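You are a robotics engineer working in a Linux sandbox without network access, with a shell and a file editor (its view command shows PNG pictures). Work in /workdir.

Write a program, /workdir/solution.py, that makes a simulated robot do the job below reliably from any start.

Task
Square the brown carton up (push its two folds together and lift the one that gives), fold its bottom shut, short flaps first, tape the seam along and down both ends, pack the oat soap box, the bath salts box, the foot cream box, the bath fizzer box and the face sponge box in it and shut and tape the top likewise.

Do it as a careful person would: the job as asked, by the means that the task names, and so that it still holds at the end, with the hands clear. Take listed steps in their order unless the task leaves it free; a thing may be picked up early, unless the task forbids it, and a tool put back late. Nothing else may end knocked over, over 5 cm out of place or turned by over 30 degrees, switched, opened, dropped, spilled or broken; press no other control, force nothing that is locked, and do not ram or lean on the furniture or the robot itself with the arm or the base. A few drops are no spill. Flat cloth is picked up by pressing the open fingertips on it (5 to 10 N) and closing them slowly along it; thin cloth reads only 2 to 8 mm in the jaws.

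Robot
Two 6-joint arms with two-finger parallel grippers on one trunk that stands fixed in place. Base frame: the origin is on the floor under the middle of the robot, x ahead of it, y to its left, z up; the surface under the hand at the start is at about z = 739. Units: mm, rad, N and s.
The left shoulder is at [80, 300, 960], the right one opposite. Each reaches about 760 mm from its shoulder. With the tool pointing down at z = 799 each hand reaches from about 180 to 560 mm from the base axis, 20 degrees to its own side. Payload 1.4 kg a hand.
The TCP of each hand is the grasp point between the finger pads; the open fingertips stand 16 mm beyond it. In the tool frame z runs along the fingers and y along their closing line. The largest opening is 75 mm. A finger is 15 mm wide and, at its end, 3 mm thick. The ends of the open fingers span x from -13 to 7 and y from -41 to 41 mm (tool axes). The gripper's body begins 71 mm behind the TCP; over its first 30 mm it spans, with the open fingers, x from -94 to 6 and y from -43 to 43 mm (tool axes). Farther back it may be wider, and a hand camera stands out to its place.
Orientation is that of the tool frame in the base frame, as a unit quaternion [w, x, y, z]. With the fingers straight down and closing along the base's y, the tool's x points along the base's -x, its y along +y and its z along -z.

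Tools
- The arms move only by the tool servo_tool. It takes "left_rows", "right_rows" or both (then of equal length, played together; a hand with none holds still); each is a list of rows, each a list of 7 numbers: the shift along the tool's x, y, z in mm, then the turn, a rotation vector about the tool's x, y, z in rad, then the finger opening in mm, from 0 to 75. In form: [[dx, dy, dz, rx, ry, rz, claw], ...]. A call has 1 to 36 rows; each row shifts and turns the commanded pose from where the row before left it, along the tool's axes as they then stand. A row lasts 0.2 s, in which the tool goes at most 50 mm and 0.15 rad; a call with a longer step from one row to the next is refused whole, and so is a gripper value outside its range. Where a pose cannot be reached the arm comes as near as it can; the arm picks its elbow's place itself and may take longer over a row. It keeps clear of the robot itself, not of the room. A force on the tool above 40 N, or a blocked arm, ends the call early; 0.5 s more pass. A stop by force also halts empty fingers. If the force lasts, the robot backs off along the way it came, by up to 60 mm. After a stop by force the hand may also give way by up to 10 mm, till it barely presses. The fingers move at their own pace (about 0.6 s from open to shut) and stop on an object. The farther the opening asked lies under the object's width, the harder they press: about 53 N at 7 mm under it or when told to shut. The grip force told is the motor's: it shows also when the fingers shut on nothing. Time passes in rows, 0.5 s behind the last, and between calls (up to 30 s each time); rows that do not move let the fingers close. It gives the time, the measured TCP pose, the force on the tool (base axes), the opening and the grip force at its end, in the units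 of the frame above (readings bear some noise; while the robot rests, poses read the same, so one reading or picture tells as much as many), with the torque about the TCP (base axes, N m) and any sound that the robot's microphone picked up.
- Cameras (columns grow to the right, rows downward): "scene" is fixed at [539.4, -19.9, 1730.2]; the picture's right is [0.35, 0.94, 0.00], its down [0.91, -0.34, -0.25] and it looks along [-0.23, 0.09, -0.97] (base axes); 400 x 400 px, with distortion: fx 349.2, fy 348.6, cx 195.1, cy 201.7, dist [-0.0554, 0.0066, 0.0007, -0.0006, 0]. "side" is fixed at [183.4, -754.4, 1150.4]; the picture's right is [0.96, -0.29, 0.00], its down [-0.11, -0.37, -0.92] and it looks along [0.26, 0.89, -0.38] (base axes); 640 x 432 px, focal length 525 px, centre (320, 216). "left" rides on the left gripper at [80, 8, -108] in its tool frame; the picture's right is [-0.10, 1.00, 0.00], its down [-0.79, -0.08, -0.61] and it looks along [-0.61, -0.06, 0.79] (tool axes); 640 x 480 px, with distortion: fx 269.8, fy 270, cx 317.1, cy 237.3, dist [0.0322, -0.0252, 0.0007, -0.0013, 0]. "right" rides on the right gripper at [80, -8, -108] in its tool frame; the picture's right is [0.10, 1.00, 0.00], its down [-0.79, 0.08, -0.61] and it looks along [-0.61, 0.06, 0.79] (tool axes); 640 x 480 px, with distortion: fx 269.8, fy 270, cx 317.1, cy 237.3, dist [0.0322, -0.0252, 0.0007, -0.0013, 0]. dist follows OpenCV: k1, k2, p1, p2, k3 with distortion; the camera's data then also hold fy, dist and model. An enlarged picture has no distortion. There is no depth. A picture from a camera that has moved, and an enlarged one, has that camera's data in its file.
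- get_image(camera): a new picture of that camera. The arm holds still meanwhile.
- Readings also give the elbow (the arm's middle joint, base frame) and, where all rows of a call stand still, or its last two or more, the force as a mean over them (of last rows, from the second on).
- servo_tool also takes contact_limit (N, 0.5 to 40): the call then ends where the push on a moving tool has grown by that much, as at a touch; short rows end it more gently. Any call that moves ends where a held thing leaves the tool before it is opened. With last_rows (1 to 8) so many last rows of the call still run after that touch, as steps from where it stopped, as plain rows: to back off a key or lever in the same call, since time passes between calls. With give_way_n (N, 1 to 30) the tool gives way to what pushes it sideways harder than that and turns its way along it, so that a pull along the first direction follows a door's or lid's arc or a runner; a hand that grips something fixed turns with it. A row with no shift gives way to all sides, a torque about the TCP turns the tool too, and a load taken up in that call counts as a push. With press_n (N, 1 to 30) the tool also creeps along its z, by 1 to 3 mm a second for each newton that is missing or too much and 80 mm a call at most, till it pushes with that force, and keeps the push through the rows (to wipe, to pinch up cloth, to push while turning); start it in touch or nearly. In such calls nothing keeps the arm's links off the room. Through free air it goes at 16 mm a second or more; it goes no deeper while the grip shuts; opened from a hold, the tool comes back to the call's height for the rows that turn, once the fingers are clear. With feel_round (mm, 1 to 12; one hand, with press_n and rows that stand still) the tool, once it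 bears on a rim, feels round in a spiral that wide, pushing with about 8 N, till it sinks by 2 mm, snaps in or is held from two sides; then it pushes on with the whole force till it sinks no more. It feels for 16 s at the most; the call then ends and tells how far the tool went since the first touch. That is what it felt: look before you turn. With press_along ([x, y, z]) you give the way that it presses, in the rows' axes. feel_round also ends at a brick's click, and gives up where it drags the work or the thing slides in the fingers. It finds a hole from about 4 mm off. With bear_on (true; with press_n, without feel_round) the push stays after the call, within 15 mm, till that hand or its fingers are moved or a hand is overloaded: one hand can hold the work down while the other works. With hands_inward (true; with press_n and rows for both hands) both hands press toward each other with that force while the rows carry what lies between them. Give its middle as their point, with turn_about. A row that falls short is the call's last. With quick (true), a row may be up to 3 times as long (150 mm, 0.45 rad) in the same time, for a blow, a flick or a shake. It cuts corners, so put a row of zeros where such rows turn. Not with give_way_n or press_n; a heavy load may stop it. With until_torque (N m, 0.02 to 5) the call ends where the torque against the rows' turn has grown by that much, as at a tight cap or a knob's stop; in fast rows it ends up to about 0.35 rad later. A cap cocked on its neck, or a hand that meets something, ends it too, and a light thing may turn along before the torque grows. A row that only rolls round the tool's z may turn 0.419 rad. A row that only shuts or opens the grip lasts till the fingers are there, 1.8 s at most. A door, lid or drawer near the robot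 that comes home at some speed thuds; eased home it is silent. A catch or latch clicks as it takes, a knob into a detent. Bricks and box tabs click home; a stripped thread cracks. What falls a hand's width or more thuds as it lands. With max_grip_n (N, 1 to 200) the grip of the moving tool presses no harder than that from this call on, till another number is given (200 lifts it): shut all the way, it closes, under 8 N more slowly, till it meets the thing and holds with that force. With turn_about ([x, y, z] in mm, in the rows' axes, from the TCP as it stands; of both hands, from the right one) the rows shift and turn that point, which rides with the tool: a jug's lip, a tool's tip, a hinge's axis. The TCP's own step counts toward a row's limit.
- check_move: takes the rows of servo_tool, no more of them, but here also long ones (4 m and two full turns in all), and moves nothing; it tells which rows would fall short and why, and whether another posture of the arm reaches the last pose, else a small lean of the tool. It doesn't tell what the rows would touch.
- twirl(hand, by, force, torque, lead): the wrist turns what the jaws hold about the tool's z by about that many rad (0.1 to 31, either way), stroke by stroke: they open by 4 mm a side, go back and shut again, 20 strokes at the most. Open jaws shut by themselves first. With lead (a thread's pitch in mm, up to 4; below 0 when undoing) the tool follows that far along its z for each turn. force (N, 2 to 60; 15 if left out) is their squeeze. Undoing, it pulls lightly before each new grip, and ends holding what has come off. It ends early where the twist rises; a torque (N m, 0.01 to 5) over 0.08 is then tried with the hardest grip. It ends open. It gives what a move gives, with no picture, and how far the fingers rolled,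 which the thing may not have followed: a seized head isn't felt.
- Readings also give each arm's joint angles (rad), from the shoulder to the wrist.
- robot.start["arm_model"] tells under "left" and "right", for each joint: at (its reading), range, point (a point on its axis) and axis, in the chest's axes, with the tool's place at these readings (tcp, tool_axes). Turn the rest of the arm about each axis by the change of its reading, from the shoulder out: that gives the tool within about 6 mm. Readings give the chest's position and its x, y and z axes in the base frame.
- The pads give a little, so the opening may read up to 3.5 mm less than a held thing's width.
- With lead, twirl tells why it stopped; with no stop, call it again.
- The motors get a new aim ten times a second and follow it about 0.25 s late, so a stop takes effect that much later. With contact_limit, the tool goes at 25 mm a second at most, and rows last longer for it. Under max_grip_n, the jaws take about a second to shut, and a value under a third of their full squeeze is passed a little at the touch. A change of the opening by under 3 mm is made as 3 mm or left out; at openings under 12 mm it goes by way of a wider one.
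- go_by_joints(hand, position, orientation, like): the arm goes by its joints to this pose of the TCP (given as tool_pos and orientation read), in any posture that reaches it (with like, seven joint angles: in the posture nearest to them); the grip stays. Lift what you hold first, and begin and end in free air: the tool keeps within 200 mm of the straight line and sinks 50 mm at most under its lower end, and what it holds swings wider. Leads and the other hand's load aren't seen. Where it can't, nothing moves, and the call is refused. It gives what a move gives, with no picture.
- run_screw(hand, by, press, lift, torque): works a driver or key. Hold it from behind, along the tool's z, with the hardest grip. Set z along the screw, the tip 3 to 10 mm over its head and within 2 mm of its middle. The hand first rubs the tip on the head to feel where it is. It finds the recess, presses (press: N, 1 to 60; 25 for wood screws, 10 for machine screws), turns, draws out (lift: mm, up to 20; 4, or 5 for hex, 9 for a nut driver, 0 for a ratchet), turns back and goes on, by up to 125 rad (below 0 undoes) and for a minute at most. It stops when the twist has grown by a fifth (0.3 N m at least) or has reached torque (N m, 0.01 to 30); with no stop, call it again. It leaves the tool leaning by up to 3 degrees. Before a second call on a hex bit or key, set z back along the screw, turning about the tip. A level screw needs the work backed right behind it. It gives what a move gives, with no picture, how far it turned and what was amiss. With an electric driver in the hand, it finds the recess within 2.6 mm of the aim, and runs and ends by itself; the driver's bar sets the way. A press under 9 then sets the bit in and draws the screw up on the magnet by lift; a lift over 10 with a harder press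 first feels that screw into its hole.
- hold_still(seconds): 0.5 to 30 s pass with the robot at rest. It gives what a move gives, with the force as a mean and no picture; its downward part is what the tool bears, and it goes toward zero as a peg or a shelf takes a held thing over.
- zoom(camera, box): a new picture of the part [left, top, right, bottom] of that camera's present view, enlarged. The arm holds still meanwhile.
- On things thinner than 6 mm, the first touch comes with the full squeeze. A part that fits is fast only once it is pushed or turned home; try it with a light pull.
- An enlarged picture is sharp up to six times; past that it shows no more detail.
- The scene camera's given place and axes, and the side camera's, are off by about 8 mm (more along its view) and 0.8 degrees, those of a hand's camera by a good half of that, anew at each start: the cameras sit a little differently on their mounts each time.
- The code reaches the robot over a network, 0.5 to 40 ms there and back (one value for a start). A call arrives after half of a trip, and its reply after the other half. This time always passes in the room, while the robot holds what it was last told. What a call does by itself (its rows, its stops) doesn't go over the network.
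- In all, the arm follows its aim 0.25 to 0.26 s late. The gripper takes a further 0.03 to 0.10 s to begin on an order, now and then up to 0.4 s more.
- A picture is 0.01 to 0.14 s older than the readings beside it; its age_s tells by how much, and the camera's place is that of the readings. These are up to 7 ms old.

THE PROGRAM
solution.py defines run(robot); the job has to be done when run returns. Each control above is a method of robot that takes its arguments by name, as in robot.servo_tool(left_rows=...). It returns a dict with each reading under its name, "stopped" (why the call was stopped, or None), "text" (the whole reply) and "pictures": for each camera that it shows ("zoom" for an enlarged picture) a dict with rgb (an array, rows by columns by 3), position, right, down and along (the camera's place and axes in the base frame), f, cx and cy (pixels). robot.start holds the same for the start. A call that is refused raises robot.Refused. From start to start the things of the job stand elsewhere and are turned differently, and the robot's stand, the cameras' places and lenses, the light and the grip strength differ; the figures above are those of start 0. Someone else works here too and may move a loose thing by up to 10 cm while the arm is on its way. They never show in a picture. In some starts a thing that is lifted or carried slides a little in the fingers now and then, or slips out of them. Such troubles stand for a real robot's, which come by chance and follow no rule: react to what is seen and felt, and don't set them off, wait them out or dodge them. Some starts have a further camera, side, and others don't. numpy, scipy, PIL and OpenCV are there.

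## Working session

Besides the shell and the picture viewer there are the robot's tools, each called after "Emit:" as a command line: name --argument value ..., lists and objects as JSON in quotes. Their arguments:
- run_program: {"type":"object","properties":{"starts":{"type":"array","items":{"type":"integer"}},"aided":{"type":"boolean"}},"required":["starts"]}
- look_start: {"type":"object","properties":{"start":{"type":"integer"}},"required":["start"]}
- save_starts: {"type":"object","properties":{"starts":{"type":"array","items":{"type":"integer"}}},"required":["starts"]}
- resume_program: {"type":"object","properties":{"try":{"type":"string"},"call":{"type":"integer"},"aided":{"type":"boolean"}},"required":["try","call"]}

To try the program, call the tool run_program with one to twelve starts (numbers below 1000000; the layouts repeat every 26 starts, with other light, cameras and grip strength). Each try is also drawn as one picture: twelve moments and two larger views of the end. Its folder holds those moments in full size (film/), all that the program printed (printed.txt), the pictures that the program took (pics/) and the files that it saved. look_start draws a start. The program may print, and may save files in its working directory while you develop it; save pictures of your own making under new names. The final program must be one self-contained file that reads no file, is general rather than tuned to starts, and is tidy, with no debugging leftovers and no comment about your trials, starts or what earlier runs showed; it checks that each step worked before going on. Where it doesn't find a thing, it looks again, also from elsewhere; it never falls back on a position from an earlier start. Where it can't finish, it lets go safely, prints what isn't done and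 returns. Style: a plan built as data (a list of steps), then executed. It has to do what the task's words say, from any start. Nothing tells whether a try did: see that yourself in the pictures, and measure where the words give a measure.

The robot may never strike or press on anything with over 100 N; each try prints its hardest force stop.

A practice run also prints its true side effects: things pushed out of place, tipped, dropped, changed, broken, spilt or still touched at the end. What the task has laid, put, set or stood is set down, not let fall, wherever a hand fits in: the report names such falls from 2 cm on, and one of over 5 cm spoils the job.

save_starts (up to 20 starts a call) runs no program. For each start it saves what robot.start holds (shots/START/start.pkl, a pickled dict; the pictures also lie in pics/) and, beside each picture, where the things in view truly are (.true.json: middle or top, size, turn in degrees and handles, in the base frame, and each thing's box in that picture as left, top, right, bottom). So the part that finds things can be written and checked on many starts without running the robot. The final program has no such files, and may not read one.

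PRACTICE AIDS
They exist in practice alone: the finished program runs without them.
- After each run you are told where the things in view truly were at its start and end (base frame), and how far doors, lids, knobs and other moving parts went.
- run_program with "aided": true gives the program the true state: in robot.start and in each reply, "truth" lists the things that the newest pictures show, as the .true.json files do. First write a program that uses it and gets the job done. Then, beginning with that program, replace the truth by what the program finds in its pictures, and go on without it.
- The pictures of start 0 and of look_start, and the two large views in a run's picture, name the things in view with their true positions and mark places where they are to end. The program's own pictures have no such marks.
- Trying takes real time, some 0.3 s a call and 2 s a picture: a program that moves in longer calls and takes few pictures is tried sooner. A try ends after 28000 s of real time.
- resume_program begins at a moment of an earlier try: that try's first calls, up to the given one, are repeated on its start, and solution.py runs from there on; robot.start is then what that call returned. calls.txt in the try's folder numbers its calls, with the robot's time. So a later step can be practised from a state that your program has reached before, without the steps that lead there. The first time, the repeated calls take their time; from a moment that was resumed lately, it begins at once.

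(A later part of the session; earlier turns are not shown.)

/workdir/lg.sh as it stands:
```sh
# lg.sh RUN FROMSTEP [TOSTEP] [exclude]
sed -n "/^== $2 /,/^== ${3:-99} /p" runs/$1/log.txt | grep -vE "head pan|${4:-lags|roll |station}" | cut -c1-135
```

```bash
cd /workdir && cat src/g_job.py
```

```text
from f_bench import *

# ---------------------------------------------------------------- the ways to do each thing

SWINGS = sorted(range(-72, 73, 12), key=abs)
INWARD = [R for R in TURNS if R[1, 2] > 0.45 + 0.4 * min(0, R[0, 2]) and R[2, 2] < -0.4]
SLANTS = sorted(itertools.product(range(-60, 61, 15), (0, 10, -10, 20, -20), (0, 12, -12, 24, -24)),
                key=lambda slant: np.abs(slant) @ (1, 4, 3))
# A fingertip holds on an upright wall with its flat side, but not with its end.
BEARINGS = [(lean, tilt, roll + flip) for tilt, roll in ((36, 0), (31, 33), (31, -33), (25, 50), (25, -50))
            for lean in (25, 45, 5, 65) for flip in (0, 180)]
# Dragging fingertips bend and roll by this much before the flat carton follows.
BACKLASH = 9
GUN_GRASPS = [gun_grasp(lean, flip) for lean in (0, 15, 30, 42, 52) for flip in (1, -1)]
GUN = load("tape gun", None, TAPING_GRASP)


def slidings(course, point, out, force):
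    """The ways for each hand to lead the carton through some states."""
    body, poses = course[0].bounds(), [carton.pose for carton in course]
    return [Ways(functools.partial(sliding, body, poses, h, point + s * out * (body.half + 3), s * out, force), BEARINGS)
            for h, s in SIDE.items()]


def draggings(course, point, out, force):
    """The ways for each hand to drag the flat carton by its upper face."""
    body, poses = course[0].bounds(), [carton.pose for carton in course]
    return [ways(functools.partial(sliding, body, poses, h, point + s * out, -EY, force),
                 (10, 25, 40), [0], (0, 75, -75)) for h, s in SIDE.items()]


def squarings(carton, trays):
    """The ways for each hand to take its fold, by some aims of its path."""
    def outline(hand, *option):
        return {hand: [aim for k, aim in enumerate(squaring(carton, trays, hand, *option)) if k in (0, 1, 3, 6, 9)]}
    return [ways(functools.partial(outline, h), (0, -along, along), (42, 36, 30), (0.2, 0, 0.4, 0.6))
            for h, along in (("left", 16), ("right", 10))]


def reachings(carton):
    return ways(lambda hand, swing: standing(carton, None, hand, swing, 1 if swing > 0 else -1), SIDE, SWINGS)


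def creasings(carton, *flaps):
    """The ways to crease each of some flaps, if it still needs that."""
    return [ways(functools.partial(creasing, carton, k), SIDE, SWINGS, (1, -1), (0, 22, -22, 44, -44))
            for k in flaps if carton.flaps[k] < 14]


def short_foldings(carton):
    """The ways to crease each flap, and to press them with each hand alone and with both together."""
    one = functools.cache(functools.partial(short_folding, carton))
    left, right = (ways(functools.partial(one, h), (15, 30, 0, 40), (0, 15 * s, 30 * s)) for h, s in SIDE.items())
    return [left, right, *creasings(carton, 0, 2), together(left, right)]


def long_foldings(carton, side):
    return ways(functools.partial(long_folding, carton, side), (0, 45, -45, 80, -80), SIDE, ROOFS)


def holdings(carton):
    right = [gun_aim(carton.top, place) for place in (READY, *STRIP[1][:2])]
    return ways(lambda lean: {"right": right, "left": holding(carton, lean)["left"][::2]}, (35, 25, 45), load=GUN)


def steadyings(carton):
    """The gun's way over the far half of the seam, and the ways for the left hand beside it."""
    right = [gun_aim(carton.top, place) for place in (*STRIP[2][:2], *STRIP[3][:2], TEAR)]

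    def both(R, along):
        left = steadying(carton.top, R, along)["left"]
        return {"right": right, "left": left[:1] * 2 + left[2:] * 3}
    return [ways(lambda: {"right": right}, load=GUN), ways(both, INWARD, (50, 98), load=GUN)]


def tapings(carton):
    alone, steadied = steadyings(carton)
    return [alone, holdings(carton), steadied]


def closings(carton):
    half_shut = carton.bent(1, 45)
    return [*tapings(carton), long_foldings(carton, 1), long_foldings(half_shut, -1),
            *creasings(carton, 1), *creasings(half_shut, 3)]


def rolled(carton):
    """The carton as it rolls a quarter turn over its far foot edge."""
    bounds = carton.bounds()
    corner = np.sign((np.cross(UP, carton.pose.R[:, 0]) + UP) @ carton.pose.R) * (0, 1, 1)
    edge = bounds.pose @ Pose(-corner * bounds.half)
    return [carton._replace(pose=edge @ Pose(ZERO, turn(EX, a)) @ edge.inverse() @ carton.pose)
            for a in range(0, 91, 15)]


def rollings(carton):
    """The fingertips lift it by points low on the near side, between which it swings."""
    R, course = carton.pose.R, rolled(carton)
    return slidings(course, np.cross(UP, R[:, 0]) @ R * (0, 48, 36) - 14 * UP @ R, EX, 8)


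def spreadings(carton, across=0):
    return ways(functools.partial(spreading, carton, across), (0, -10, 10, -18), (0, 180), (20, 0))


def placings(carton):
    return [ways(functools.partial(placing, carton, GIFTS[name] / 2, slot, 35 * bool(slot.under)),
                 (12, 5, 0), (0, -8), (0, 180), (20, 0)) for name, slot in SLOTS.items()] + [spreadings(carton)]


# ---------------------------------------------------------------- the job

class Job(Bench):
    """The steps. Each does what is still missing of its goal, and raises Failed if it falls short."""

    fold_height, aside = 9, 0

    def approach(self, paths):
        """Bring the hands to the first aims of their paths, and an idle one out of the way."""
        rig = self.rig
        for h in SIDE:
            if h not in paths and not rig.arms[h].load.weight:
                rig.park(h)
        for h, path in paths.items():
            if h == "left" and "right" in paths and rig.gaps(h, rig.arms[h].solve(path[0].pose)[0], 0, rig.blocks) < 30:
                rig.park("right")
            rig.travel(h, path[0])

    def follow(self, paths, first=1, last=None, **options):
        self.rig.move({h: path[first:last] for h, path in paths.items()}, **options)

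    def let_go(self):
        """Bring the hands clear, and put what they hold back where it lay."""
        self.rig.withdraw()
        for h, arm in self.rig.arms.items():
            if arm.load.weight:
                self.set_down(h, self.place(arm.load.names[0]))
        self.rig.park()

    # ------------------------------------------------------------ moving things

    def carry(self, both, options, states):
        """Lead the carton between two fingertips; on the way it may come to be in any of some states."""
        paths = {h: way.make(*option)[h] for h, way, option in zip(SIDE, both, options)}
        self.approach(paths)
        self.guesses += states
        self.chosen = options
        self.rig.lead({h: path[1:-2] for h, path in paths.items()}, 12)
        self.note("lags", option=self.rig.lags[3 - len(paths["left"]):])  # DEV
        self.follow(paths, -2, speed=12)

    def leading(self, carton, last, least):
        """The ease of sliding the carton to a pose, and the ways and options of two fingertips that do it."""
        leadings = draggings if carton.is_flat else slidings
        if carton.is_flat:
            last = carton.pose.toward(last, 1 + BACKLASH / max(BACKLASH, apart(carton.pose, last)))
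            force, grips = 5, [(vec(x, -3, along), (140 - x) * EX) for x in (25, 65) for along in (0, 35, -35)]
        else:
            force, z = (6 + len(self.packed) / 2, 10) if carton.below else (2 + carton.flaps[0] / 22, -22)
            grips = [(vec(0, along, z), s * EX) for along in (0, 35, -35) for s in (1, -1)]
            if abs(carton.pose.R[2, 2]) > 0.9:
                grips += [(vec(along, 0, z), s * EY) for along in (0, 60, -60) for s in (1, -1)]
        rough, fine = carton.course(last, 4), carton.course(last, 1 + int(apart(carton.pose, last) / 25))
        rooms = [self.room(state.bounds(), overhang=55) for state in rough]
        room = min(rooms[1:]) - min(0, rooms[0] + 5)
        best = least, None
        for point, out in grips:
            ease, options = min(0.32, 0.2 + room / 60) - norm(point) / 600, []
            for way in leadings(rough, point, out, force):
                if ease > best[0] and (rough[2].pose.R @ out)[1] > 0:
                    rated, option, _ = self.rate(way, ["table"], enough=0.28, least=best[0])
                    ease, options = min(ease, rated), [*options, option]
            if options and ease > best[0]:
                best = ease, (leadings(fine + fine[-1:], point, out, force), options)
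        return best

    def slide(self, goal):
        """Slide the carton to a goal, or to a stage from where another grip leads on."""
        carton, last = self.carton, goal
        best, grip = self.leading(carton, goal, 0)
        for out, swing in itertools.product((0, 45, 90), (0.5, 0.3, 0.7, 0, 1)):
            if best > 0.17:
                break
            stage = Pose((carton.pose.p + goal.p) / 2 + out * EX, carton.pose.toward(goal, swing).R)
            ease, first = self.leading(carton, stage, best)
            if first:
                ease = min(ease, self.leading(carton._replace(pose=stage), goal, best or 0.01)[0])
            if ease > best:
                best, grip, last = ease, first, stage
        if not grip:
            raise Failed("the arms have no room for moving the carton")
        self.note("slide", ease=best, option=(last, grip[0][0].make.args[3], grip[1]))  # DEV
        self.carry(*grip, [carton.at(state.pose) for state in carton.course(last, 2)[:0:-1]])
        self.expect(carton.at(last))
        self.see_carton()

    def bring(self, needs, *space):
        """Move the carton to where the hands can do what is needed."""
        for slides in range(5):
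            goal = self.station(self.carton, needs, *space)
            if apart(goal.pose, self.carton.pose) < 1 + 8 * slides:
                return
            self.slide(goal.pose)

    def pickings(self, name, pose, hand, grasp):
        """Down to a thing, with the fingers open round it, and canted a little where the arm is too short."""
        blocks, tool = self.rig.blocks, pose @ grasp
        wide = min(75, 20 + 2 * np.abs(grasp.R[:, 1]) @ blocks[name].half) if name in GIFTS else 60
        way = UP - 0.5 * tool.R[:, 2] * (1, 1, 0)
        short = 0.05 - joints(hand, self.rig.arms[hand].base.inverse() @ (tool + 70 * way))[1]
        if short > 0:
            tool = tool @ Pose(ZERO, turn(EX, min(13, 34 * short) * round(tool.R[:, 1] @ leaning(hand, tool.p, 0)[:, 0])))
        near = [Block(block.pose + -6 * UP * other.endswith("tray"), block.half)
                for other, block in blocks.items() if other not in (name, "handle")]
        return {hand: [Aim(tool + up * way, round(wide), ZERO, near) for up in (70, 32, 0)]}

    def take(self, name, hand, grasp):
        """Go down to a thing while it is seen to lie still, grip it and lift it."""
        rig, still = self.rig, 0
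        for _ in range(9):
            before, half = self.place(name), rig.blocks[name].half
            over, *down = self.pickings(name, before, hand, grasp)[hand]
            if rig.ease({hand: [over, *down]}, (*rig.blocks, "other arm")) < -0.2:
                raise Failed("the %s has been moved out of the hand's reach" % name)
            if apart(over.pose, rig.arms[hand].aim.pose) > 30 + 20 * still:
                self.approach({hand: [over]})
            if still > (name in GIFTS):
                break
            if still:
                rig.move({hand: down[0]}, 12)
            rig.wait(0.5)
            seen = self.see(name, [self.eyes.look(hand)])
            turns = range(0, 360, 90 if half[0] == half[1] else 180) if name in GIFTS else [0]
            self.mark(name, min((seen @ level(0, 0, 0, yaw) for yaw in turns), key=lambda pose: apart(pose, before)))
            still = still + 1 if norm(seen.p - before.p) < 4 + 2 * still else 0
        lag = rig.steer(hand, down, 12)
        rig.grip(hand, 0, SLOTS[name].squeeze if name in GIFTS else 200)
        self.note("grip", option=(lag, rig.width(hand), rig.reading[hand + "_grasp_force"]))  # DEV
        rig.arms[hand].load = load(name, half, squared(grasp))
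        thickness = 2 * half[np.abs(grasp.R[:, 1]).argmax()] if name in GIFTS else 22
        if (not -5 < rig.width(hand) - thickness < 3 + apart(down[-1].pose, before @ squared(grasp)) / 3
                or self.see_load(hand, *(grasp.inverse().p, 2) * (name in GIFTS)) > 14):
            self.release(hand, over.grip)
            raise Failed("the fingers have missed the " + name)
        is_free = rig.gaps(hand, rig.arms[hand].solve(over.pose)[0], 0, rig.blocks) > 5
        rig.move({hand: Aim((over if is_free else down[0]).pose, 0)}, 15)

    def release(self, hand, opening):
        self.rig.arms[hand].load = NO_LOAD
        self.rig.grip(hand, opening, 16)
        self.rig.grip(hand, opening)

    def set_down(self, hand, pose):
        rig, arm = self.rig, self.rig.arms[hand]
        name = arm.load.names[0]
        self.approach({hand: [Aim(self.pickings(name, pose, hand, arm.load.grasp)[hand][0].pose, 0)]})
        self.see_load(hand)
        over, _, low = self.pickings(name, pose, hand, arm.load.grasp)[hand]
        rig.steer(hand, [Aim(low.pose + z * UP, 0) for z in (40, 26, 14)], 15, np.inf)
        arm.load = NO_LOAD
        self.mark(name, pose)
        try:
            rig.shift(hand, rig.lag(hand, low) * UP - 3 * UP, speed=4, rest=1)
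        finally:
            self.release(hand, low.grip)
        rig.move({hand: over})
        self.see(name, [self.eyes.look(hand), self.eyes.look("scene", pose.p)])

    def relay(self, name, hand, grasps, places, later):
        """Move a thing to one of some places, where the hand that needs it can take it in a later grasp."""
        def rate(pose, grasps, least=-1, by=hand):
            takings = ways(functools.partial(self.pickings, name, pose, by), grasps)
            return self.rate(takings, self.rig.blocks, enough=EASY, least=least)[0]

        eases = np.minimum([rate(self.place(name), [grasp]) for grasp in grasps], 0.1)
        likely = [k for k in np.argsort(-eases, kind="stable")[:4 if name in GIFTS else 10] if eases[k] >= -0.15]
        best, choice = -0.2, None
        for place in places:
            then = rate(place, later, best, PACKER if name in GIFTS else "right")
            for k in likely if then > best else ():
                ease = min(then, rate(place, [squared(grasps[k])], best), EASY) + eases[k] - max(eases)
                if ease > best:
                    best, choice = ease, (grasps[k], place)
            if best >= 0.2:
                break
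        if not choice:
            raise Failed("the arm has no room for moving the " + name)
        self.note("relay", ease=best, option=(max(eases), choice[1], choice[0].R))  # DEV
        self.take(name, hand, choice[0])
        self.set_down(hand, choice[1])

    # ------------------------------------------------------------ squaring

    def reach_folds(self):
        """Bring the fingertips down beside both folds; gives their paths."""
        carton, trays = self.carton, self.trays()
        self.chosen = [self.choose("squaring", way, ["table"], least=-0.3)[0] for way in squarings(carton, trays)]
< truncated lines 298-405 >
... creasings(self.carton, k):
            (hand, *_), paths = self.choose("creasing a flap", way)
            self.approach(paths)
            try:
                self.follow(paths, 1, 3, speed=14, rest=3)
                self.follow(paths, 3, 5, speed=12, rest=10)
                self.note("creased", snap=None)  # DEV
                self.follow(paths, 5, 6, speed=12)
            finally:
                self.rig.grip(hand, 40)
            self.follow(paths, 6, speed=14)
            self.expect(self.carton.bent(k, 25))
            self.see_carton()
        if creasings(self.carton, k):
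            raise Failed("a flap has not been creased")

    def fold_short(self):
        self.bring(short_foldings)
        self.crease(0)
        self.crease(2)
        self.bring(short_foldings)
        _, paths = self.choose("the short flaps", short_foldings(self.carton)[-1])
        self.approach(paths)
        self.follow(paths, speed=10)
        self.note("in", snap=None)  # DEV
        self.rig.wait(15)
        self.rig.move({h: [Aim(aim.pose, 0) for aim in path[-2:2:-1]] for h, path in paths.items()}, 15)
        self.expect(self.carton._replace(flaps=(90, 0, 90, 0)))
        self.rig.move({h: Aim(arm.aim.pose + 60 * UP, 0) for h, arm in self.rig.arms.items()})
        self.see_carton()
        if min(self.carton.flaps[::2]) < 81:
            raise Failed("a short flap does not stay down")

    def fold_long(self):
        self.bring(closings)
        for k in (1, 3):
            self.crease(k)
            if self.carton.flaps[k] < 34:
                _, paths = self.choose("a long flap", long_foldings(self.carton, 2 - k))
                self.approach(paths)
                self.follow(paths, 1, -2, speed=10, rest=1)
                self.note("long", snap=None)  # DEV
                self.follow(paths, -2, -1, speed=10)
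                self.rig.wait(10)
                self.follow(paths, -1, speed=14)
                self.expect(self.carton.bent(k, 45))
                self.see_carton()
            if self.carton.flaps[k] < 34:
                raise Failed("a long flap has not been folded")

    def turn_over(self):
        if not self.carton.below:
            self.expect(Carton(self.carton.pose @ Pose(ZERO, turn(EX, 180)), below=90, skew=-self.carton.skew))
        while not self.carton.is_upright and self.carton.pose.R[2, 1] > -0.9:
            self.bring(lambda carton: [*rollings(carton), reachings(rolled(carton)[-1])], lambda carton: rolled(carton)[::6])
            first, last = rolled(self.carton)[::6]
            both, others = rollings(first), [first.moved((last.pose.p - first.pose.p) * (1, 1, 0)), rolled(last)[-1]]
            self.carry(both, [self.choose("turning the carton over", way)[0] for way in both], [last, *others])
            self.expect(last, first, *others)
            self.see_carton()
            if abs(self.carton.pose.R[2, 2] - first.pose.R[2, 2]) < 0.5:
                raise Failed("the carton has not rolled over")
        self.stand(lambda carton: [*placings(carton), *short_foldings(carton)])

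    # ------------------------------------------------------------ taping

    def turn_gun(self):
        """Lay the gun crosswise, unless the wrist can already take it the right way round."""
        def has_room(gun):
            (head, handle), own = gun_blocks(gun).values(), ("tape gun", "handle", "tape tray")
            return min(self.room(head, own), self.room(handle, own, 200)) > 22

        as_it_lies = ways(lambda: self.pickings("tape gun", self.gun, "right", TAPING_GRASP))
        if self.rate(as_it_lies, self.rig.blocks)[0] < -0.12:
            guns = (foot @ Pose(-part) for part in (HEEL, HUB * (1, 1, 0))
                    for foot in self.spots("tape gun", vec(27, 24, 29), self.gun @ (part - 25 * EY)))
            self.relay("tape gun", "right", GUN_GRASPS, filter(has_room, guns), [TAPING_GRASP])

    def return_gun(self):
        homes = [self.gun_home @ level(*HUB, yaw) @ Pose(-HUB - back * EX) for back in (0, 15) for yaw in (0, 8, -8)]
        self.relay("tape gun", "right", GUN_GRASPS, homes, GUN_GRASPS)
        if apart(self.gun @ Pose(HUB), self.gun_home @ Pose(HUB)) > 50:
            raise Failed("the tape gun is not at its place")

    def hold(self):
        """Press the long flaps shut with the left hand."""
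        paths = holding(self.carton, *self.choose("holding the flaps", holdings(self.carton), enough=EASY)[0])
        self.approach(paths)
        self.follow(paths, speed=10, rest=2)
        self.note("held", snap=None)  # DEV
        if self.rig.lag("left", paths["left"][-1])[2] < -14:
            raise Failed("the long flaps do not shut")

    def roll(self, stroke):
        """Press the roller on and run it along a stroke; tells whether tape was heard to come off."""
        rig, top, normal = self.rig, self.carton.top @ Pose(self.aside * EY), stroke.normal
        first, last, off = vec(*stroke.first), vec(*stroke.last), vec(normal[0], normal[2], 0)
        press, trim, heard = 5.5 + 1.5 * normal[2], ZERO, len(rig.sounds)
        legs = np.linspace(first, last, 2 + int(norm((last - first)[:2]) / 22 + 0.5))
        self.see_load("right")
        grasp = rig.arms["right"].load.grasp
        o = []  # DEV
        for place, force in ((first + (24, 10, 0) * off, 0), (first, 1), *((leg, press) for leg in legs),
                             (last + 2 * off, 0), (last + 12 * off, 0)):
            aim = gun_aim(top, place, grasp, -force * normal)
            n = len(rig.sounds)  # DEV
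            rig.move({"right": aim._replace(pose=aim.pose + top.R @ trim)}, 7, rest=1)
            lag = rig.lag("right", aim) @ top.R
            trim = np.clip(trim + 0.7 * (lag - normal * (lag @ normal) * (force > 0)), -20, 20)
            o.append("%d,%d,%d" % tuple(((place[0], 0, place[1]) - lag).round()) + "".join(w[0].upper() for w in rig.sounds[n:]))  # DEV
        self.note("roll", option=o[2:])  # DEV
        return rig.sounds[heard:].count("rip") >= len(legs) - 2

    def lay_strip(self, stroke):
        for self.aside in self.aside + vec(0, -16, 16):
            if self.roll(stroke):
                return
        raise Failed("the tape does not stick")

    def tape(self):
        self.bring(tapings)
        rig, top = self.rig, self.carton.top

        def gun_at(place):
            return gun_aim(top, place, rig.arms["right"].load.grasp)

        steady = steadying(top, *self.choose("steadying the carton", steadyings(self.carton)[1])[0])
        self.turn_gun()
        self.take("tape gun", "right", TAPING_GRASP)
        self.hold()
        self.aside = 0
        self.guesses = [self.carton._replace(flaps=(90, angle) * 2) for angle in (90, 45)]
        rig.travel("right", gun_at(READY))
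        self.lay_strip(STRIP[0])
        rig.move({"right": gun_at((-134, 42, 5))}, 10)
        self.lay_strip(STRIP[1])
        rig.shift("left", 60 * UP, speed=12)
        rig.travel("left", steady["left"][0])
        self.lay_strip(STRIP[2])
        rig.move({"right": gun_at((150, 24, 56))}, 10)
        self.follow(steady, speed=10, rest=1)
        self.lay_strip(STRIP[3])
        heard = len(rig.sounds)
        for lift in (0, 25, 50):
            if "snap" not in rig.sounds[heard:]:
                rig.move({"right": gun_at(TEAR + lift * EY)}, 15)
        self.note("cut", option=rig.sounds[heard:], snap=None)  # DEV
        rig.move({"left": steady["left"][1::-1]}, 12)
        self.set_down("right", self.gun)
        views = self.eyes.watch(self.carton.pose.p)
        self.see_carton(views)
        bare = bare_spots(views, self.carton)
        self.note("tape", option=100 * bare_spots.contrasts)  # DEV
        if bare:
            raise Failed("the tape is missing in %d places" % bare)
        self.expect(self.carton._replace(flaps=(90,) * 4))

    # ------------------------------------------------------------ packing

    def make_ready(self, least=0.15):
        """Move the open carton to where the packing hand reaches into it."""
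        if any(self.rate(way, enough=least)[0] < least for way in placings(self.carton)):
            self.bring(placings)

    def packings(self, name):
        box, hand, slot, base = self.rig.blocks[name], PACKER, SLOTS[name], self.base(name)

        def whole(lean, tilt, facing, yaw, entry):
            half = np.abs(turn(UP, facing) @ box.half)
            picked = self.pickings(name, box.pose, hand, gift_grasp(box.half, slot, facing, tilt))
            return {hand: picked[hand][::2] + placing(self.carton, half, slot, base, lean, tilt, yaw, entry)[hand]}
        return ways(whole, (12, 5, 0), (0, -8), facings(box.half), (0, 180), (20, 0))

    def fetch(self, name):
        """Set a box that is hard to reach down where the packing hand can take it from above."""
        pose, half = self.rig.blocks[name]
        hand, wish = (PACKER, vec(400, 260, 0)) if pose.p[1] > -40 else (OTHER[PACKER], vec(420, 40, 0))
        grasps = [gift_grasp(half, SLOTS[name], facing, *slant) for slant in SLANTS for facing in facings(half)]
        self.relay(name, hand, grasps, self.spots(name, half, wish), grasps[:len(facings(half))])

    @contextlib.contextmanager
    def reaching_in(self, path):
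        """Go to the start of a path into the carton and, whatever happens on it, come back the same way."""
        self.approach({PACKER: path})
        try:
            yield
        finally:
            passed = [aim for aim in path[:0:-1] if aim.pose.p[2] > self.rig.pose(PACKER).p[2]]
            self.rig.move({PACKER: [Aim(aim.pose) for aim in passed + path[:1]]}, 20)

    def pack(self, name):
        rig, hand = self.rig, PACKER
        self.make_ready(-0.05)
        if self.rate(self.packings(name), rig.blocks, enough=0.05)[0] < 0.05:
            self.fetch(name)
        (_, tilt, facing, *_), paths = self.choose("packing the " + name, self.packings(name), rig.blocks, 0.12)
        over, _, *path = paths[hand]
        grasp = gift_grasp(rig.blocks[name].half, SLOTS[name], facing, tilt)
        self.take(name, hand, grasp)
        with self.reaching_in(path):
            self.see_load(hand)
            slid = path[-1].pose.R @ (rig.arms[hand].load.centre - grasp.inverse().p)
            rig.steer(hand, shifted(path[:-2], -slid), 14)
            for across in (0, 6, -6):
                down = shifted(path[-2:], across * self.carton.pose.R[:, 1] - slid)
                lag = rig.steer(hand, [down[0], *down], 14)
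                self.note("low", option=lag)  # DEV
                if lag[2] > -9:
                    break
            else:
                raise Failed("the %s does not go in" % name)
            self.release(hand, over.grip - 13)
            rig.move({hand: [Aim(aim.pose) for aim in path[-2:0:-1]]}, 14)
            half = np.abs(turn(UP, facing) @ rig.blocks[name].half).round(1)
            place = vec(0, 32 * SLOTS[name].side, FLOOR + self.base(name) + half[2])
            self.see_packed(name, Block(Pose(place), half), [self.eyes.look(hand)])
            self.note("placed", inside=1)  # DEV

    def gap(self):
        """Where the free strip along the middle of the carton's floor begins and ends."""
        faces = {SLOTS[name].side: pose.p[1] - SLOTS[name].side * half[np.abs(pose.R[1]).argmax()]
                 for name, (pose, half) in self.packed.items()}
        return faces[-1], faces.get(1, 22)

    def spread(self):
        """Open the fingers in the middle of the carton, which slides the boxes to the walls."""
        rig, hand, across = self.rig, PACKER, np.mean(self.gap())
        self.make_ready(-0.05)
        _, paths = self.choose("the gap in the carton", spreadings(self.carton, across), enough=0.15)
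        path, middle = paths[hand], self.carton.pose.R @ (0, -1 - across, 0)
        with self.reaching_in(path):
            lag = rig.steer(hand, path[1:], 14)
            self.note("low", option=lag)  # DEV
            rig.move({hand: [Aim(path[-1].pose + t * middle, 39 * t) for t in (0.35, 0.55, 0.75, 0.88, 1)]}, rest=3)
            rig.move({hand: [Aim(aim.pose + middle, 20) for aim in path[:0:-1]]}, 14)
            views = [self.eyes.look(hand)]
            for name, (pose, half) in self.packed.items():
                self.see_packed(name, Block(Pose((pose.p[0], 44 * SLOTS[name].side, pose.p[2])), half), views)
            self.note("spread", inside=1, option=self.gap())  # DEV
        if np.ptp(self.gap()) < 42:
            raise Failed("the gap between the boxes is too narrow")

    # ------------------------------------------------------------ carrying the plan out

    def recover(self, step):
        """After a failure, bring the hands clear and see how things stand."""
        self.let_go()
        if self.carton:
            self.see_carton()
            for name in step.things:
                if name in GIFTS:
                    self.see_lost(name)
                else:
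                    self.see_gun()

    def attempt(self, step):
        self.rig.doubted, self.chosen = (), []
        for tries in range(6):
            try:
                if tries:
                    self.recover(step)
                if not self.packed.keys() & step.things:
                    step.action(self, *GIFTS.keys() & step.things)
                return True
            except Failed as trouble:
                print("%s: %s" % (step.goal, trouble))
                self.rig.doubted += tuple(map(str, self.chosen))
                self.note("failed", failed=1)  # DEV
        return False


Step = namedtuple("Step", "goal action things", defaults=((),))


def shutting(end):
    return [Step("fold the short %s flaps in" % end, Job.fold_short),
            Step("fold the long %s flaps over them" % end, Job.fold_long),
            Step("tape the %s seam along and down both ends" % end, Job.tape, ["tape gun"])]


def packing(*names):
    return [Step("pack the " + name, Job.pack, [name]) for name in names]


PLAN = [Step("find the things on the table", Job.survey),
        Step("push the carton's folds together and lift the one that gives", Job.unfold),
        Step("square the carton up", Job.square),
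        Step("stand it with its bottom up", Job.stand),
        *shutting("bottom"),
        Step("turn the carton over", Job.turn_over),
        Step("bring it within reach", Job.make_ready),
        *packing("bath salts box"),
        Step("slide it to the wall", Job.spread),
        *packing("oat soap box"),
        Step("slide it to the other wall", Job.spread),
        *packing("foot cream box", "face sponge box", "bath fizzer box"),
        *shutting("top"),
        Step("put the tape gun back", Job.return_gun, ["tape gun"])]


def run(robot):
    job = Job(robot)
    for k, step in enumerate(PLAN):
        if not job.attempt(step):
            print("Not done: " + "; ".join(step.goal for step in PLAN[k:]))
            break
    job.attempt(Step("bring the hands clear", Job.let_go))
```

Emit:
resume_program --try "108_start87" --call 385 --aided true

```text
start 87: the program ran to its end; ended at 886 s after 27 calls; force stops 0; side effects: none; picture: runs/109_start87/film.png
truly, at the start (base frame, mm): oat soap box middle [556.0, 3.0, 768.0], turned 43.0 degrees; brown carton inside top [468.0, -195.0, 824.0], turned -116.0 degrees; bath salts box middle [493.0, 68.0, 771.0], turned 48.0 degrees; foot cream box middle [593.0, 105.0, 768.0], turned -43.0 degrees; bath fizzer box middle [682.0, 129.0, 772.0], turned -49.0 degrees; face sponge box middle [617.0, 191.0, 767.0], turned -40.0 degrees; brown carton back bottom flap middle [363.0, -311.0, 756.0], turned to 0.0 degrees (shut 90.0, open 0.0); brown carton front bottom flap middle [428.0, -176.0, 747.0], turned to 0.0 degrees (shut 90.0, open 0.0); brown carton left bottom flap middle [447.0, -146.0, 753.0], turned to 0.0 degrees (shut 90.0, open 0.0); brown carton right bottom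 flap middle [351.0, -344.0, 749.0], turned to -0.0 degrees (shut 90.0, open 0.0); brown carton back wall middle [443.0, -349.0, 756.0], turned to 178.0 degrees (shut 90.0, open 0.0); brown carton left wall middle [524.0, -183.0, 753.0], turned to 2.0 degrees (shut 90.0, open 0.0); brown carton right wall middle [428.0, -381.0, 749.0], turned to 2.0 degrees (shut 90.0, open 0.0); gift tray middle [583.0, 95.0, 752.0], turned -45.0 degrees; brown carton back top flap middle [523.0, -388.0, 756.0], turned to 0.0 degrees (shut 90.0, open 0.0); brown carton front top flap middle [588.0, -253.0, 747.0], turned to 0.0 degrees (shut 90.0, open 0.0)
truly, at the end (base frame, mm): brown carton middle [601.0, -50.0, 927.0], turned -58.0 degrees; oat soap box middle [552.0, 26.0, 768.0], turned 34.0 degrees; brown carton inside top [626.0, -6.0, 854.0], turned -58.0 degrees; bath salts box middle [486.0, 75.0, 771.0], turned 38.0 degrees; foot cream box middle [593.0, 106.0, 768.0], turned -43.0 degrees; bath fizzer box middle [682.0, 130.0, 772.0], turned -49.0 degrees; face sponge box middle [617.0, 192.0, 767.0], turned -40.0 degrees; brown carton left wall middle [532.0, 61.0, 889.0], turned to 89.8 degrees (shut 90.0, open 0.0); brown carton left top flap middle [460.0, 16.0, 889.0], turned to 0.1 degrees (shut 90.0, open 0.0); brown carton right wall middle [644.0, -120.0, 819.0], turned to 89.8 degrees (shut 90.0, open 0.0); brown carton right bottom flap middle [665.0, -64.0, 831.0], turned to 90.0 degrees (shut 90.0, open 0.0); brown carton left bottom flap middle [591.0, 55.0, 877.0], turned to 90.0 degrees (shut 90.0, open 0.0); brown carton front bottom flap middle [638.0, -13.0, 891.0], turned to 90.2 degrees (shut 90.0, open 0.0); brown carton right top flap middle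 [572.0, -164.0, 819.0], turned to 0.0 degrees (shut 90.0, open 0.0); brown carton front top flap middle [525.0, -96.0, 927.0], turned to 0.4 degrees (shut 90.0, open 0.0); brown carton back bottom flap middle [625.0, 7.0, 817.0], turned to 90.3 degrees (shut 90.0, open 0.0)
truly, parts that move: brown carton back bottom flap turns from 90 (shut) to 0 (open) degrees: 0 at the start, -2.2 to 90.3 on the way, 90.3 at the end; brown carton front bottom flap turns from 90 (shut) to 0 (open) degrees: 0 at the start, -0.2 to 90.3 on the way, 90.2 at the end; brown carton left bottom flap turns from 90 (shut) to 0 (open) degrees: 0 at the start, -0.4 to 142.8 on the way, 90 at the end; brown carton right bottom flap turns from 90 (shut) to 0 (open) degrees: -0 at the start, -0 to 142.5 on the way, 90 at the end; brown carton back wall turns from 90 (shut) to 0 (open) degrees: 178 at the start, 45 to 178 on the way, 90.1 at the end; brown carton left wall turns from 90 (shut) to 0 (open) degrees: 2 at the start, 2 to 135 on the way, 89.8 at the end; brown carton right wall turns from 90 (shut) to 0 (open) degrees: 2 at the start, 2 to 135 on the way, 89.8 at the end; brown carton back top flap turns from 90 (shut) to 0 (open) degrees: 0 at the start, -0.4 to 2 on the way, 1 at the end
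  t 0.38 (25 36 0) 
  t -0.11 (65 25 130) 
  lags  (0,1/0,1 0,0/0,1 0,0/-1,1 -1,0/1,0 1,-6/8,-8 2,0/4,-6 1,6/0,0 -5,5/-1,4 -6,8/-7,3 -21,0/-9,4) 
0(1,0) 0(1,1) 0(3,4) 0(12,10) 7(9,4) 17(8,6) 30(8,7) 50(9,7) 67(9,8) 89(7,10) 90(0,2)
```

```bash
cd /workdir && cat src/e_paths.py
```

```text
from d_find import *

# ---------------------------------------------------------------- paths of the hands
# Each function gives {hand: [aims]}; the first aim of a path is clear of the work.


def tip_aim(frame, point, R, grip=0, force=ZERO, near=()):
    """An aim for the fingertips, with place, axes and force given in a frame."""
    return Aim(frame @ tip_at(vec(*point), R), grip, frame.R @ force, near)


def leaning(hand, point, lean):
    """Tool axes that point down and lean away from the hand's shoulder."""
    return turn(UP, heading(point - SHOULDER * (1, SIDE[hand], 1))) @ turn(EY, -lean) @ DOWN


def sliding(body, course, hand, point, out, force, lean, tilt, roll):
    """One of two fingertips that lead a body through some poses; it bears on a point of a face.

    The fingers are tilted toward that face, and rolled from where their flat side would meet it.
    """
    def aim(at, gap, lift, push):
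        normal, R = at.R @ out, leaning(hand, at @ point, lean)
        if tilt:
            R = axes(-normal, np.cross(normal, R[:, 2])) @ turn(EX, tilt - 90)
        near = [body._replace(pose=at @ course[0].inverse() @ body.pose)]
        return Aim(tip_at(at @ point + gap * normal + lift * UP, R @ turn(UP, roll)), 0, -push * normal, near)

    first = [aim(course[0], *step) for step in ((30, 50, 0), (12, 0, 0), (5, 0, 0), (0, 0, 2))]
    last = [aim(course[-1], *step) for step in ((12, 0, 0), (30, 50, 0))]
    return {hand: first + [aim(at, 0, 0, force) for at in course] + last}


def squaring(carton, trays, hand, along, lean, ahead, crease=9):
    """Down beside both folds, into them, up with the right one, and on till the carton is square.

    While it is flat, one right fingertip stands on the table and the other is as high as the crease.
    Once it has opened, the right fingers straddle the fold and roll with it, lest it wedge between them.
    The left ones slide up to their fold nearly upright, as a leaning tip would dig in, and then lean away
    from the rising wall.
    """
    table, start = carton.flat @ Pose((8 * carton.is_flat - 75, along, -7)), 90 - carton.skew
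    first, down, wide = (19, -4 * UP, round(crease / sin(lean) - 4)) if carton.is_flat else (5, ZERO, 56)

    def aim(s, point, force=ZERO, angle=0):
        rolled = lean if carton.is_flat else np.interp(max(angle, start), (60, 90), (24, lean))
        slant, grip = (np.interp(angle, (35, 70), (10, lean)), 0) if s > 0 else (-rolled, wide)
        R = axes(vec(sin(slant), ahead + angle / 400, -cos(slant)), -EY)
        beside = vec(cos(slant), 0, sin(slant)) if carton.is_flat else vec(-cos(slant), 0, 0.2 + sin(slant))
        return tip_aim(table, point + grip / 2 * beside, R, grip, force, trays)

    def corner(angle):
        return vec(112 + 150 * cos(angle), 0, 4 + 150 * sin(angle))

    def squeeze(angle):
        return np.interp(angle, (30, 50, 70, 90), (first, 8, 5.5, 4.5)) * unit(corner(angle) + (110, 0, -4))

    fold, other, push = vec(-113, 0, 2), corner(start) + (1, 0, -2), squeeze(start)
    angles = np.maximum((10, 22, 35, 50, 70, 90), start)
    if hand == "left":
        return [aim(1, fold + (-20, 0, 70)), aim(1, fold - 17 * EX, -3 * UP), aim(1, fold, vec(5, 0, -2)),
                aim(1, fold, push * EX - 3 * UP), *(aim(1, fold, squeeze(a) * EX - 2 * UP, a) for a in angles)]
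    landing = 18 * ahead * EY if carton.is_flat else vec(16, 0, 4)
    return [aim(-1, other + (12, 0, 70)), aim(-1, other - down + landing, down),
            aim(-1, other - down, down - 2 * unit(push)), aim(-1, other - down, down - push),
            *(aim(-1, corner(a), -squeeze(a), a) for a in angles)]


def overbending(flat, square):
    """Press the raised corner on, far past square, so that the creases set."""
    def aim(angle, down, left, lift=0):
        shift = flat.R @ (150 * cos(angle), 0, 150 * sin(angle) - 150 + lift)
        return Aim(square + shift, None, -flat.R @ (left, 0, down))

    return {"right": [aim(92, 15, 3), aim(105, 14, 2), aim(120, 10, 2), aim(136, 9, 2.5, 5),
                      *(aim(angle, 0, 0, 8) for angle in (135, 120, 105, 90)), aim(80, 0, 0, 60)]}


def flap_grasp(hinge, bend, swing, flip, off):
    """The tool pose that holds a flap by its faces, or is off it; its hinge runs along x, with y into the carton."""
    z = turn(EY, swing) @ -UP
    return hinge @ Pose(ZERO, turn(EX, -bend)) @ Pose((62 + off) * UP, axes(z, flip * np.cross(z, EY))).back(off / 3)


def standing(carton, last, hand, swing, flip):
    """Take the upper long flap of the lying carton, tip it up, carry it by that flap and set it down."""
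    first, foot = carton.pose, carton.foot

    def aim(pose, bend, grip, weight=0, off=0):
        return Aim(flap_grasp(pose @ Pose((0, -77, 51)), bend, swing, flip, off), grip, weight * UP)

    def tipped(angle):
        return first @ Pose((0, 79, -foot), turn(EX, angle)) @ Pose((0, -79, foot))

    before = aim(first + -15 * UP, -22, 70)._replace(near=Carton(first + -15 * UP, (0, 0, 0, -22)).panels()[4:8])
    path = [Aim(before.pose + first.R @ (0, -17, 42), 70), before]
    if last:
        path += [aim(first, -22, 20), aim(tipped(10), -12, 12), aim(tipped(16), -6, 0, 1), aim(tipped(22), 0, 0, 1)]
        for t in (0.25, 0.5, 0.75, 1):
            pose = tipped(22).toward(last, t)
            lowest = pose.p[2] - np.abs(pose.R[2]) @ (114, 79, foot)
            path.append(aim(pose + (last.p[2] - foot + 32 - lowest) * UP, 0, 0, 1.5))
        path += [aim(last, 0, 0), aim(last, 0, 40, off=40)]
    return {hand: path}


def creasing(carton, k, hand, swing, flip, along):
    """Pinch a flap and turn it in, which breaks its crease with no push on the carton."""
    hinge = carton.pose @ level(0, 0, 0, 90 * k) @ level((112, 77)[k % 2], along, (47, 51)[k % 2], 90)
    near, start = [panel for other, panel in enumerate(carton.panels()[4:8]) if other != k], carton.flaps[k]

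    def aim(bend, grip, off=0):
        return Aim(flap_grasp(hinge, bend, swing, flip, off), grip, ZERO, near)

    return {hand: [aim(start, 50, 34), aim(start, 50), aim(start, 0), aim(25, 0), aim(48, 0), aim(28, 0),
                   aim(28, 40), aim(28, 40, 34)]}


def short_folding(carton, hand, ahead, twist):
    """The fingertips press a creased short flap far in."""
    s, path = SIDE[hand], []
    near = [Block(pose, half + 3 * EX) for pose, half in Carton(carton.pose).panels()[5:8:2]]
    for angle in np.maximum((10, 35, 60, 80, 100, 120, 140), carton.flaps[1 - s] - 15):
        z = np.tan(np.radians([-s * 36, -np.interp(angle, (30, 100), (ahead, 0)), -45]))
        out, normal = vec(-s * sin(angle), 0, cos(angle)), vec(s * cos(angle), 0, sin(angle))
        path.append(tip_aim(carton.top, vec(110 * s, 0, -4) + 55 * out + 6 * normal, turn(UP, twist) @ axes(z, s * EX),
                            0, -min(6, 3 * len(path)) * normal, near))
    return {hand: [Aim(path[0].pose.back(35), 0), *path]}


def ridge(R):
    """The edge of the shut fingers that faces -x: its angle from upright, and its run in y for each mm of that slope."""
    corners = np.array([(x, y, -87) for x in (-78, 6) for y in (-18, 18)]) @ R.T
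    return max((heading((z, -x)), y / math.hypot(x, z)) for x, y, z in corners)


ROOFS = [(R, *ridge(R)) for R in TURNS if R[2, 2] > -0.6 and 56 < ridge(R)[0] < 68 and abs(ridge(R)[1]) < 1.5]


def long_folding(carton, side, along, hand, roof):
    """Fold one long flap in under the sloping side of the fingers, which keep clear of the other."""
    R, slope, run = roof
    hinge = carton.top @ level(along, 77 * side, 0, 90 * side)
    other = carton.top @ Pose((0, -77 * side, 0), turn(EX, -side * carton.flaps[2 + side])) @ Pose(37 * UP)
    near = [Block(other, vec(110, 2, 38)), Block(carton.pose, vec(114, 79, 47))]

    def aim(angle, force):
        out, face = vec(-sin(angle), 0, cos(angle)), max(angle, slope)
        point, normal = 45 * out, vec(cos(face), 0, sin(face))
        if angle < slope:
            point = 75 * out + np.interp(angle, (0, 55), (20, 30)) * vec(sin(slope), 0, -cos(slope))
        return tip_aim(hinge, point + 5 * normal - 22 * run * EY, R, 0, -force * unit(normal + 0.7 * UP),
                       near if angle < 80 else near[:1])

    start = max(18, carton.flaps[2 - side] - 4)
    path = [aim(*step) for step in ((start, 0), (40, 4), (55, 5), (70, 8), (88, 13), (60, 0))]
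    return {hand: [Aim(path[0].pose + 60 * UP, 0), *path, Aim(path[-1].pose + hinge.R @ (25, 0, 70), 0)]}


def holding(carton, lean):
    """One open finger on each long flap presses both shut."""
    top, middle = carton.top, np.clip(37.5 * (sin(carton.flaps[3]) - sin(carton.flaps[1])), -6, 6)
    R = axes(vec(-sin(lean), 0, -cos(lean)), EX)
    course = ((1, 100, 75, 0), (1, 66, 75, 0), (1, 45, 75, 3), (0.5, 25, 65, 8), (0, 4, 50, 17))
    return {"left": [tip_aim(top, (55, share * middle, z), R, grip, -force * UP)
                     for share, z, grip, force in course]}


def steadying(top, R, along):
    """The left fingertips press on the far edge of the shut carton, beside the gun's way."""
    near = [Block(top @ Pose(-51 * UP), vec(114, 79, 52))]
    course = (((along, -105, 50), 0), ((along, -56, 20), 0), ((along, -56, 5), 15))
    return {"left": [tip_aim(top, point, R, 0, -force * UP, near) for point, force in course]}


GUN_BALLS = np.array([(0, 0, z, 13) for z in (-18, 0, 18)] + [(-12, 22, z, 10) for z in (-18, 18)]
                     + [(HUB[0] + 29 * cos(a), HUB[1] + 29 * sin(a), 0, 28) for a in range(0, 360, 45)]
                     + [(-45, 12, 0, 26)] + [(x, HANDLE[1], 0, 17) for x in range(-170, -290, -28)], float)


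def gun_blocks(gun):
    return {"tape gun": Block(gun @ Pose((-75, 51, 0)), vec(87, 64, 29)),
            "handle": Block(gun @ Pose(HANDLE), vec(63, 11, 16))}


def gun_grasp(lean, flip):
    return Pose((-202 - 9 * flip, HANDLE[1], 0), axes(vec(sin(lean), 0, -cos(lean)), -flip * EX))


TAPING_GRASP = gun_grasp(8, -1)


Stroke = namedtuple("Stroke", "first last normal")
Stroke.__doc__ = "A run of the roller's middle between two (x, z, lean of the gun) over a face of the carton."
STRIP = [Stroke((-126, -48, 5), (-126, -6, 5), -EX), Stroke((-102, 15, 5), (-10, 15, 5), UP),
         Stroke((-18, 15, 5), (103, 15, 56), UP), Stroke((126, -12, 56), (126, -48, 56), EX)]
READY, TEAR = vec(-156, -54, 5), vec(150, 45, 56)


def gun_aim(top, place, grasp=TAPING_GRASP, force=ZERO):
    x, z, lean = place
    gun = Pose((x, 0, z), axes(EY, vec(-sin(lean), 0, -cos(lean))))
    return Aim(top @ gun @ grasp, 0, top.R @ force)


Slot = namedtuple("Slot", "side under gap depth squeeze")
Slot.__doc__ = """Where a box goes: toward which long wall, and on which other box; how far over that
it is let go, how far down its sides the fingers reach, and the grip (N) that holds it unharmed."""
SLOTS = {"bath salts box": Slot(-1, None, 10, 26, 28), "oat soap box": Slot(1, None, 12, 21, 24),
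         "foot cream box": Slot(0, None, 14, 16, 17), "face sponge box": Slot(-1, "bath salts box", 7, 19, 16),
         "bath fizzer box": Slot(1, "oat soap box", 7, 24, 22)}
FLOOR, BRIM = -45, 126
PACKER = "left"


def facings(half):
    """The turns of the tool over a box in which the jaws span it."""
    return [yaw for yaw in (0, 180, 90, 270) if half[0 if yaw % 180 else 1] < 30]


def gift_grasp(half, slot, facing, tilt, cant=0, twist=0):
    """The tool pose on a box, tilted about the jaws' line, which may be canted and twisted."""
    R = turn(UP, twist) @ turn(EX, cant) @ turn(EY, tilt) @ axes(-UP, EX)
    along, depth = (-1.4 * tilt, slot.depth) if abs(tilt) < 10 and not cant else ((8 + abs(twist) / 3) * sin(tilt), half[2] + 1)
    return level(0, 0, 0, facing) @ tip_at(vec(along, 0, half[2] - depth), R)


def squared(grasp):
    """A grasp after the shutting jaws have turned the thing square to them."""
    line = grasp.R[:, 1]
    return Pose(ZERO, Rotation.from_rotvec(np.cross(line, np.round(0.7 * line))).as_matrix()) @ grasp


def load(name, half, grasp):
    """The load that the tape gun is, or a box of this half size."""
    thing = grasp.inverse()
    if name in GIFTS:
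        corners = thing @ np.array(list(itertools.product(*zip(8 - half, half - 8))))
        return Load((name,), grasp, np.column_stack([corners, np.full(8, 10)]), 1, thing.p, TIP)
    balls = np.column_stack([thing @ GUN_BALLS[:, :3], GUN_BALLS[:, 3]])
    return Load((name, "handle"), grasp, balls, 4.6, thing @ (-125, 45, -3), thing.p)


def entering(carton, pose, hang, entry):
    """Down to a tool pose in the carton, with the fingers' thick roots midway between the flaps' edges.

    Over the flaps the tool leans outward by entry.
    """
    near = [Block(at, half + (2, 3, 0)) for at, half in carton.panels()[:8]]

    def aim(z, inward, lean):
        at = carton.pose @ (pose + (z - pose.p[2]) * UP)
        at = Pose(at.p, leaning(PACKER, at.p, lean) @ leaning(PACKER, at.p, 0).T @ at.R)
        aside = (1 - inward) * pose.back(62).p[1] - (carton.pose.inverse() @ at).back(62).p[1]
        return Aim(at + aside * carton.pose.R[:, 1], 0, ZERO, near)

    return {PACKER: [aim(BRIM + hang + 22, 0.8, entry), aim(BRIM - 15, 0.8, 0.5 * entry),
                     aim(BRIM - 64, 0.8, 0.1 * entry), aim(pose.p[2] + 28, 0, 0), aim(pose.p[2], 0, 0)]}


def placing(carton, half, slot, base, lean, tilt, yaw, entry):
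    box = Pose((0, slot.side * (24 + 1.15 * lean), FLOOR + base + slot.gap + half[2]),
               turn(EX, slot.side * lean) @ turn(UP, yaw))
    return entering(carton, box @ gift_grasp(half, slot, 0, tilt), 2 * half[2] + half[0] * sin(entry), entry)


def spreading(carton, across, tilt, yaw, entry):
    """The shut fingers go down between the outer boxes."""
    low = level(0, across, FLOOR + 23, yaw) @ tip_at(-tilt * EX, turn(EY, tilt) @ axes(-UP, EX))
    return entering(carton, low, 20, entry)
```

```bash
cd /workdir && sh lg.sh 108_start87 7 8 'zzzz' | head -40; echo; sh lg.sh 108_start83 7 8 'zzzz' | head -30; cat runs/109_start87/log.txt | cut -c1-150 | head -20
```

```text
== 7 turn the carton over (827 s, #385)
  station 0.14 (430 -211 93.2 147) 
  slide 0.22 (430,-210/93 [117. -35.  10.] ((25 36 0) (65 25 -50))) 
  lags  (0,0/12,5 0,1/8,1 -1,2/2,2 -3,2/1,0 0,2/2,-3 0,2/2,-3 -1,2/2,-2 -1,1/3,-3 0,2/1,-4 -1,2/1,-4 -1,2/1,-4) 
   saw carton 433,-210 az92 sk-1.2 f0,0,0,-1 q59 | err 0,0,0 a0.6 sk-0.1 f-99,-99,0,1
  station 0.25 (433 -210 92.7 0) 
  turning the carton over 0.41 (65 36 0) 
  turning the carton over 0.34 (65 36 180) 
  lags  (0,0/13,3 0,-1/5,2 1,6/6,-2 2,7/3,-4 0,4/3,-7 0,6/0,-7 1,6/0,-7 0,7/0,-8 -3,8/-2,-7 0,8/7,-8) 
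   saw carton NOTHING 46,38,46
   saw carton 620,-186 az86 sk-0.4 f-4,0,1,0 q48,38,44 | err -27,2,-47 a-1.0 sk-0.1 f0,-99,-99,1
  station -0.40 (620 -186 86.4 0) 
  turning the carton over -0.15 None 
turn the carton over: the arms have no room for turning the carton over
  tips [ 166.2  147.6 -246. ] [-114.8  204.5 -419.7] [651, 454]
#435 L e[ 2 -2 -1] F[ 2 -1  0] w75 R e[-2  1  0] F[0 0 0] w75 c[ 646 -188  871] az87 w-89 th89.9 kb90 fb90 lb90 rb90
   saw carton NOTHING 34
   saw carton 627,-185 az85 sk-0.0 f-4,3,3,0 q51 | err -20,3,-47 a-1.9 sk-0.1 f0,-99,-99,1
  station -0.40 (627 -185 85.5 0) 
  turning the carton over -0.15 None 
turn the carton over: the arms have no room for turning the carton over
  tips [ 176.8  151.5 -275.8] [-120.9  204.1 -424.2] [651, 454]
#452 L e[1 0 3] F[0 0 1] w75 R e[-2  2  0] F[1 1 0] w75 c[ 646 -188  871] az87 w-89 th89.9 kb90 fb90 lb90 rb90
   saw carton NOTHING 33
   saw carton 624,-186 az84 sk0.5 f-5,2,4,0 q50 | err -22,2,-47 a-3.0 sk-0.1 f0,-99,-99,1
  station -0.40 (624 -186 84.5 0) 
  turning the carton over -0.15 None 
turn the carton over: the arms have no room for turning the carton over
  tips [ 176.3  149.6 -270.2] [-126.2  203.9 -420.2] [651, 454]
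#469 L e[1 1 1] F[0 0 1] w75 R e[-2  2  0] F[0 0 0] w75 c[ 646 -188  871] az87 w-89 th89.9 kb90 fb90 lb90 rb90
   saw carton NOTHING 36
   saw carton 621,-186 az84 sk0.1 f-7,2,5,0 q49 | err -25,2,-47 a-2.6 sk-0.1 f0,-99,-99,1
  station -0.40 (621 -186 84.9 0) 
  turning the carton over -0.15 None 
turn the carton over: the arms have no room for turning the carton over
  tips [ 175.9  152.3 -266.2] [-123.4  204.8 -417.2] [651, 454]
#486 L e[3 0 4] F[-1  1  1] w75 R e[-2  2  1] F[1 0 1] w75 c[ 646 -188  871] az87 w-89 th89.9 kb90 fb90 lb90 rb90
   saw carton NOTHING 34
   saw carton 628,-186 az84 sk0.2 f-6,4,5,0 q51 | err -18,2,-47 a-2.7 sk-0.1 f0,-99,-99,1
  station -0.40 (628 -186 84.7 0) 

== 7 turn the carton over (838 s, #414)
  station 0.14 (448 -26.4 109 133) 
  slide 0.25 (470,-26/130 [ 0. 82. 10.] ((65 31 -33) (25 36 180))) 
  lags  (0,-1/9,10 -1,-4/7,9 3,2/0,0 5,4/0,-1 3,2/-7,0 3,1/-4,-1 3,1/-3,-2 3,1/-3,-2) 
   saw carton 470,-27 az131 sk0.1 f-1,1,-1,-1 q60 | err 2,2,3 a-0.5 sk-0.5 f0,-99,-99,1
  station 0.15 (440 -27 111 70) 
  slide 0.28 (440,-26/111 [117.   0.  10.] ((25 36 0) (65 36 180))) 
  lags  (0,0/7,11 2,-1/3,5 -3,1/6,1 -5,2/6,-1 -2,5/1,-3 -1,2/5,-5 -1,3/4,-4 -1,3/4,-4) 
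   saw carton 439,-27 az111 sk-0.3 f-2,1,-1,1 q60 | err 2,-1,3 a-0.7 sk-0.5 f0,-99,-99,1
  station 0.25 (439 -27.2 112 0) 
  turning the carton over 0.38 (25 36 0) 
  turning the carton over 0.29 (65 25 230) 
  lags  (-2,-1/9,12 2,-3/4,8 -2,1/6,1 -2,3/3,-1 0,1/5,-3 1,3/0,-5 -1,2/3,-5 0,3/0,-7 -4,5/4,-4 -1,5/3,-5) 
   saw carton NOTHING 45,31,45
   saw carton NOTHING 47,33,43
   saw carton NOTHING 47,34,45
   saw carton NOTHING 45,25,36
   saw carton NOTHING 46,36,48
   saw carton 647,57 az114 sk0.7 f1,9,2,26 q43,34,53 | err -7,-9,-70 a-0.5 sk-0.5 f0,-99,-99,0
== 8 bring it within reach (1171 s, #503)
  station -0.40 (460 -151 133 0) 
== 7 x (858 s, #1)
```

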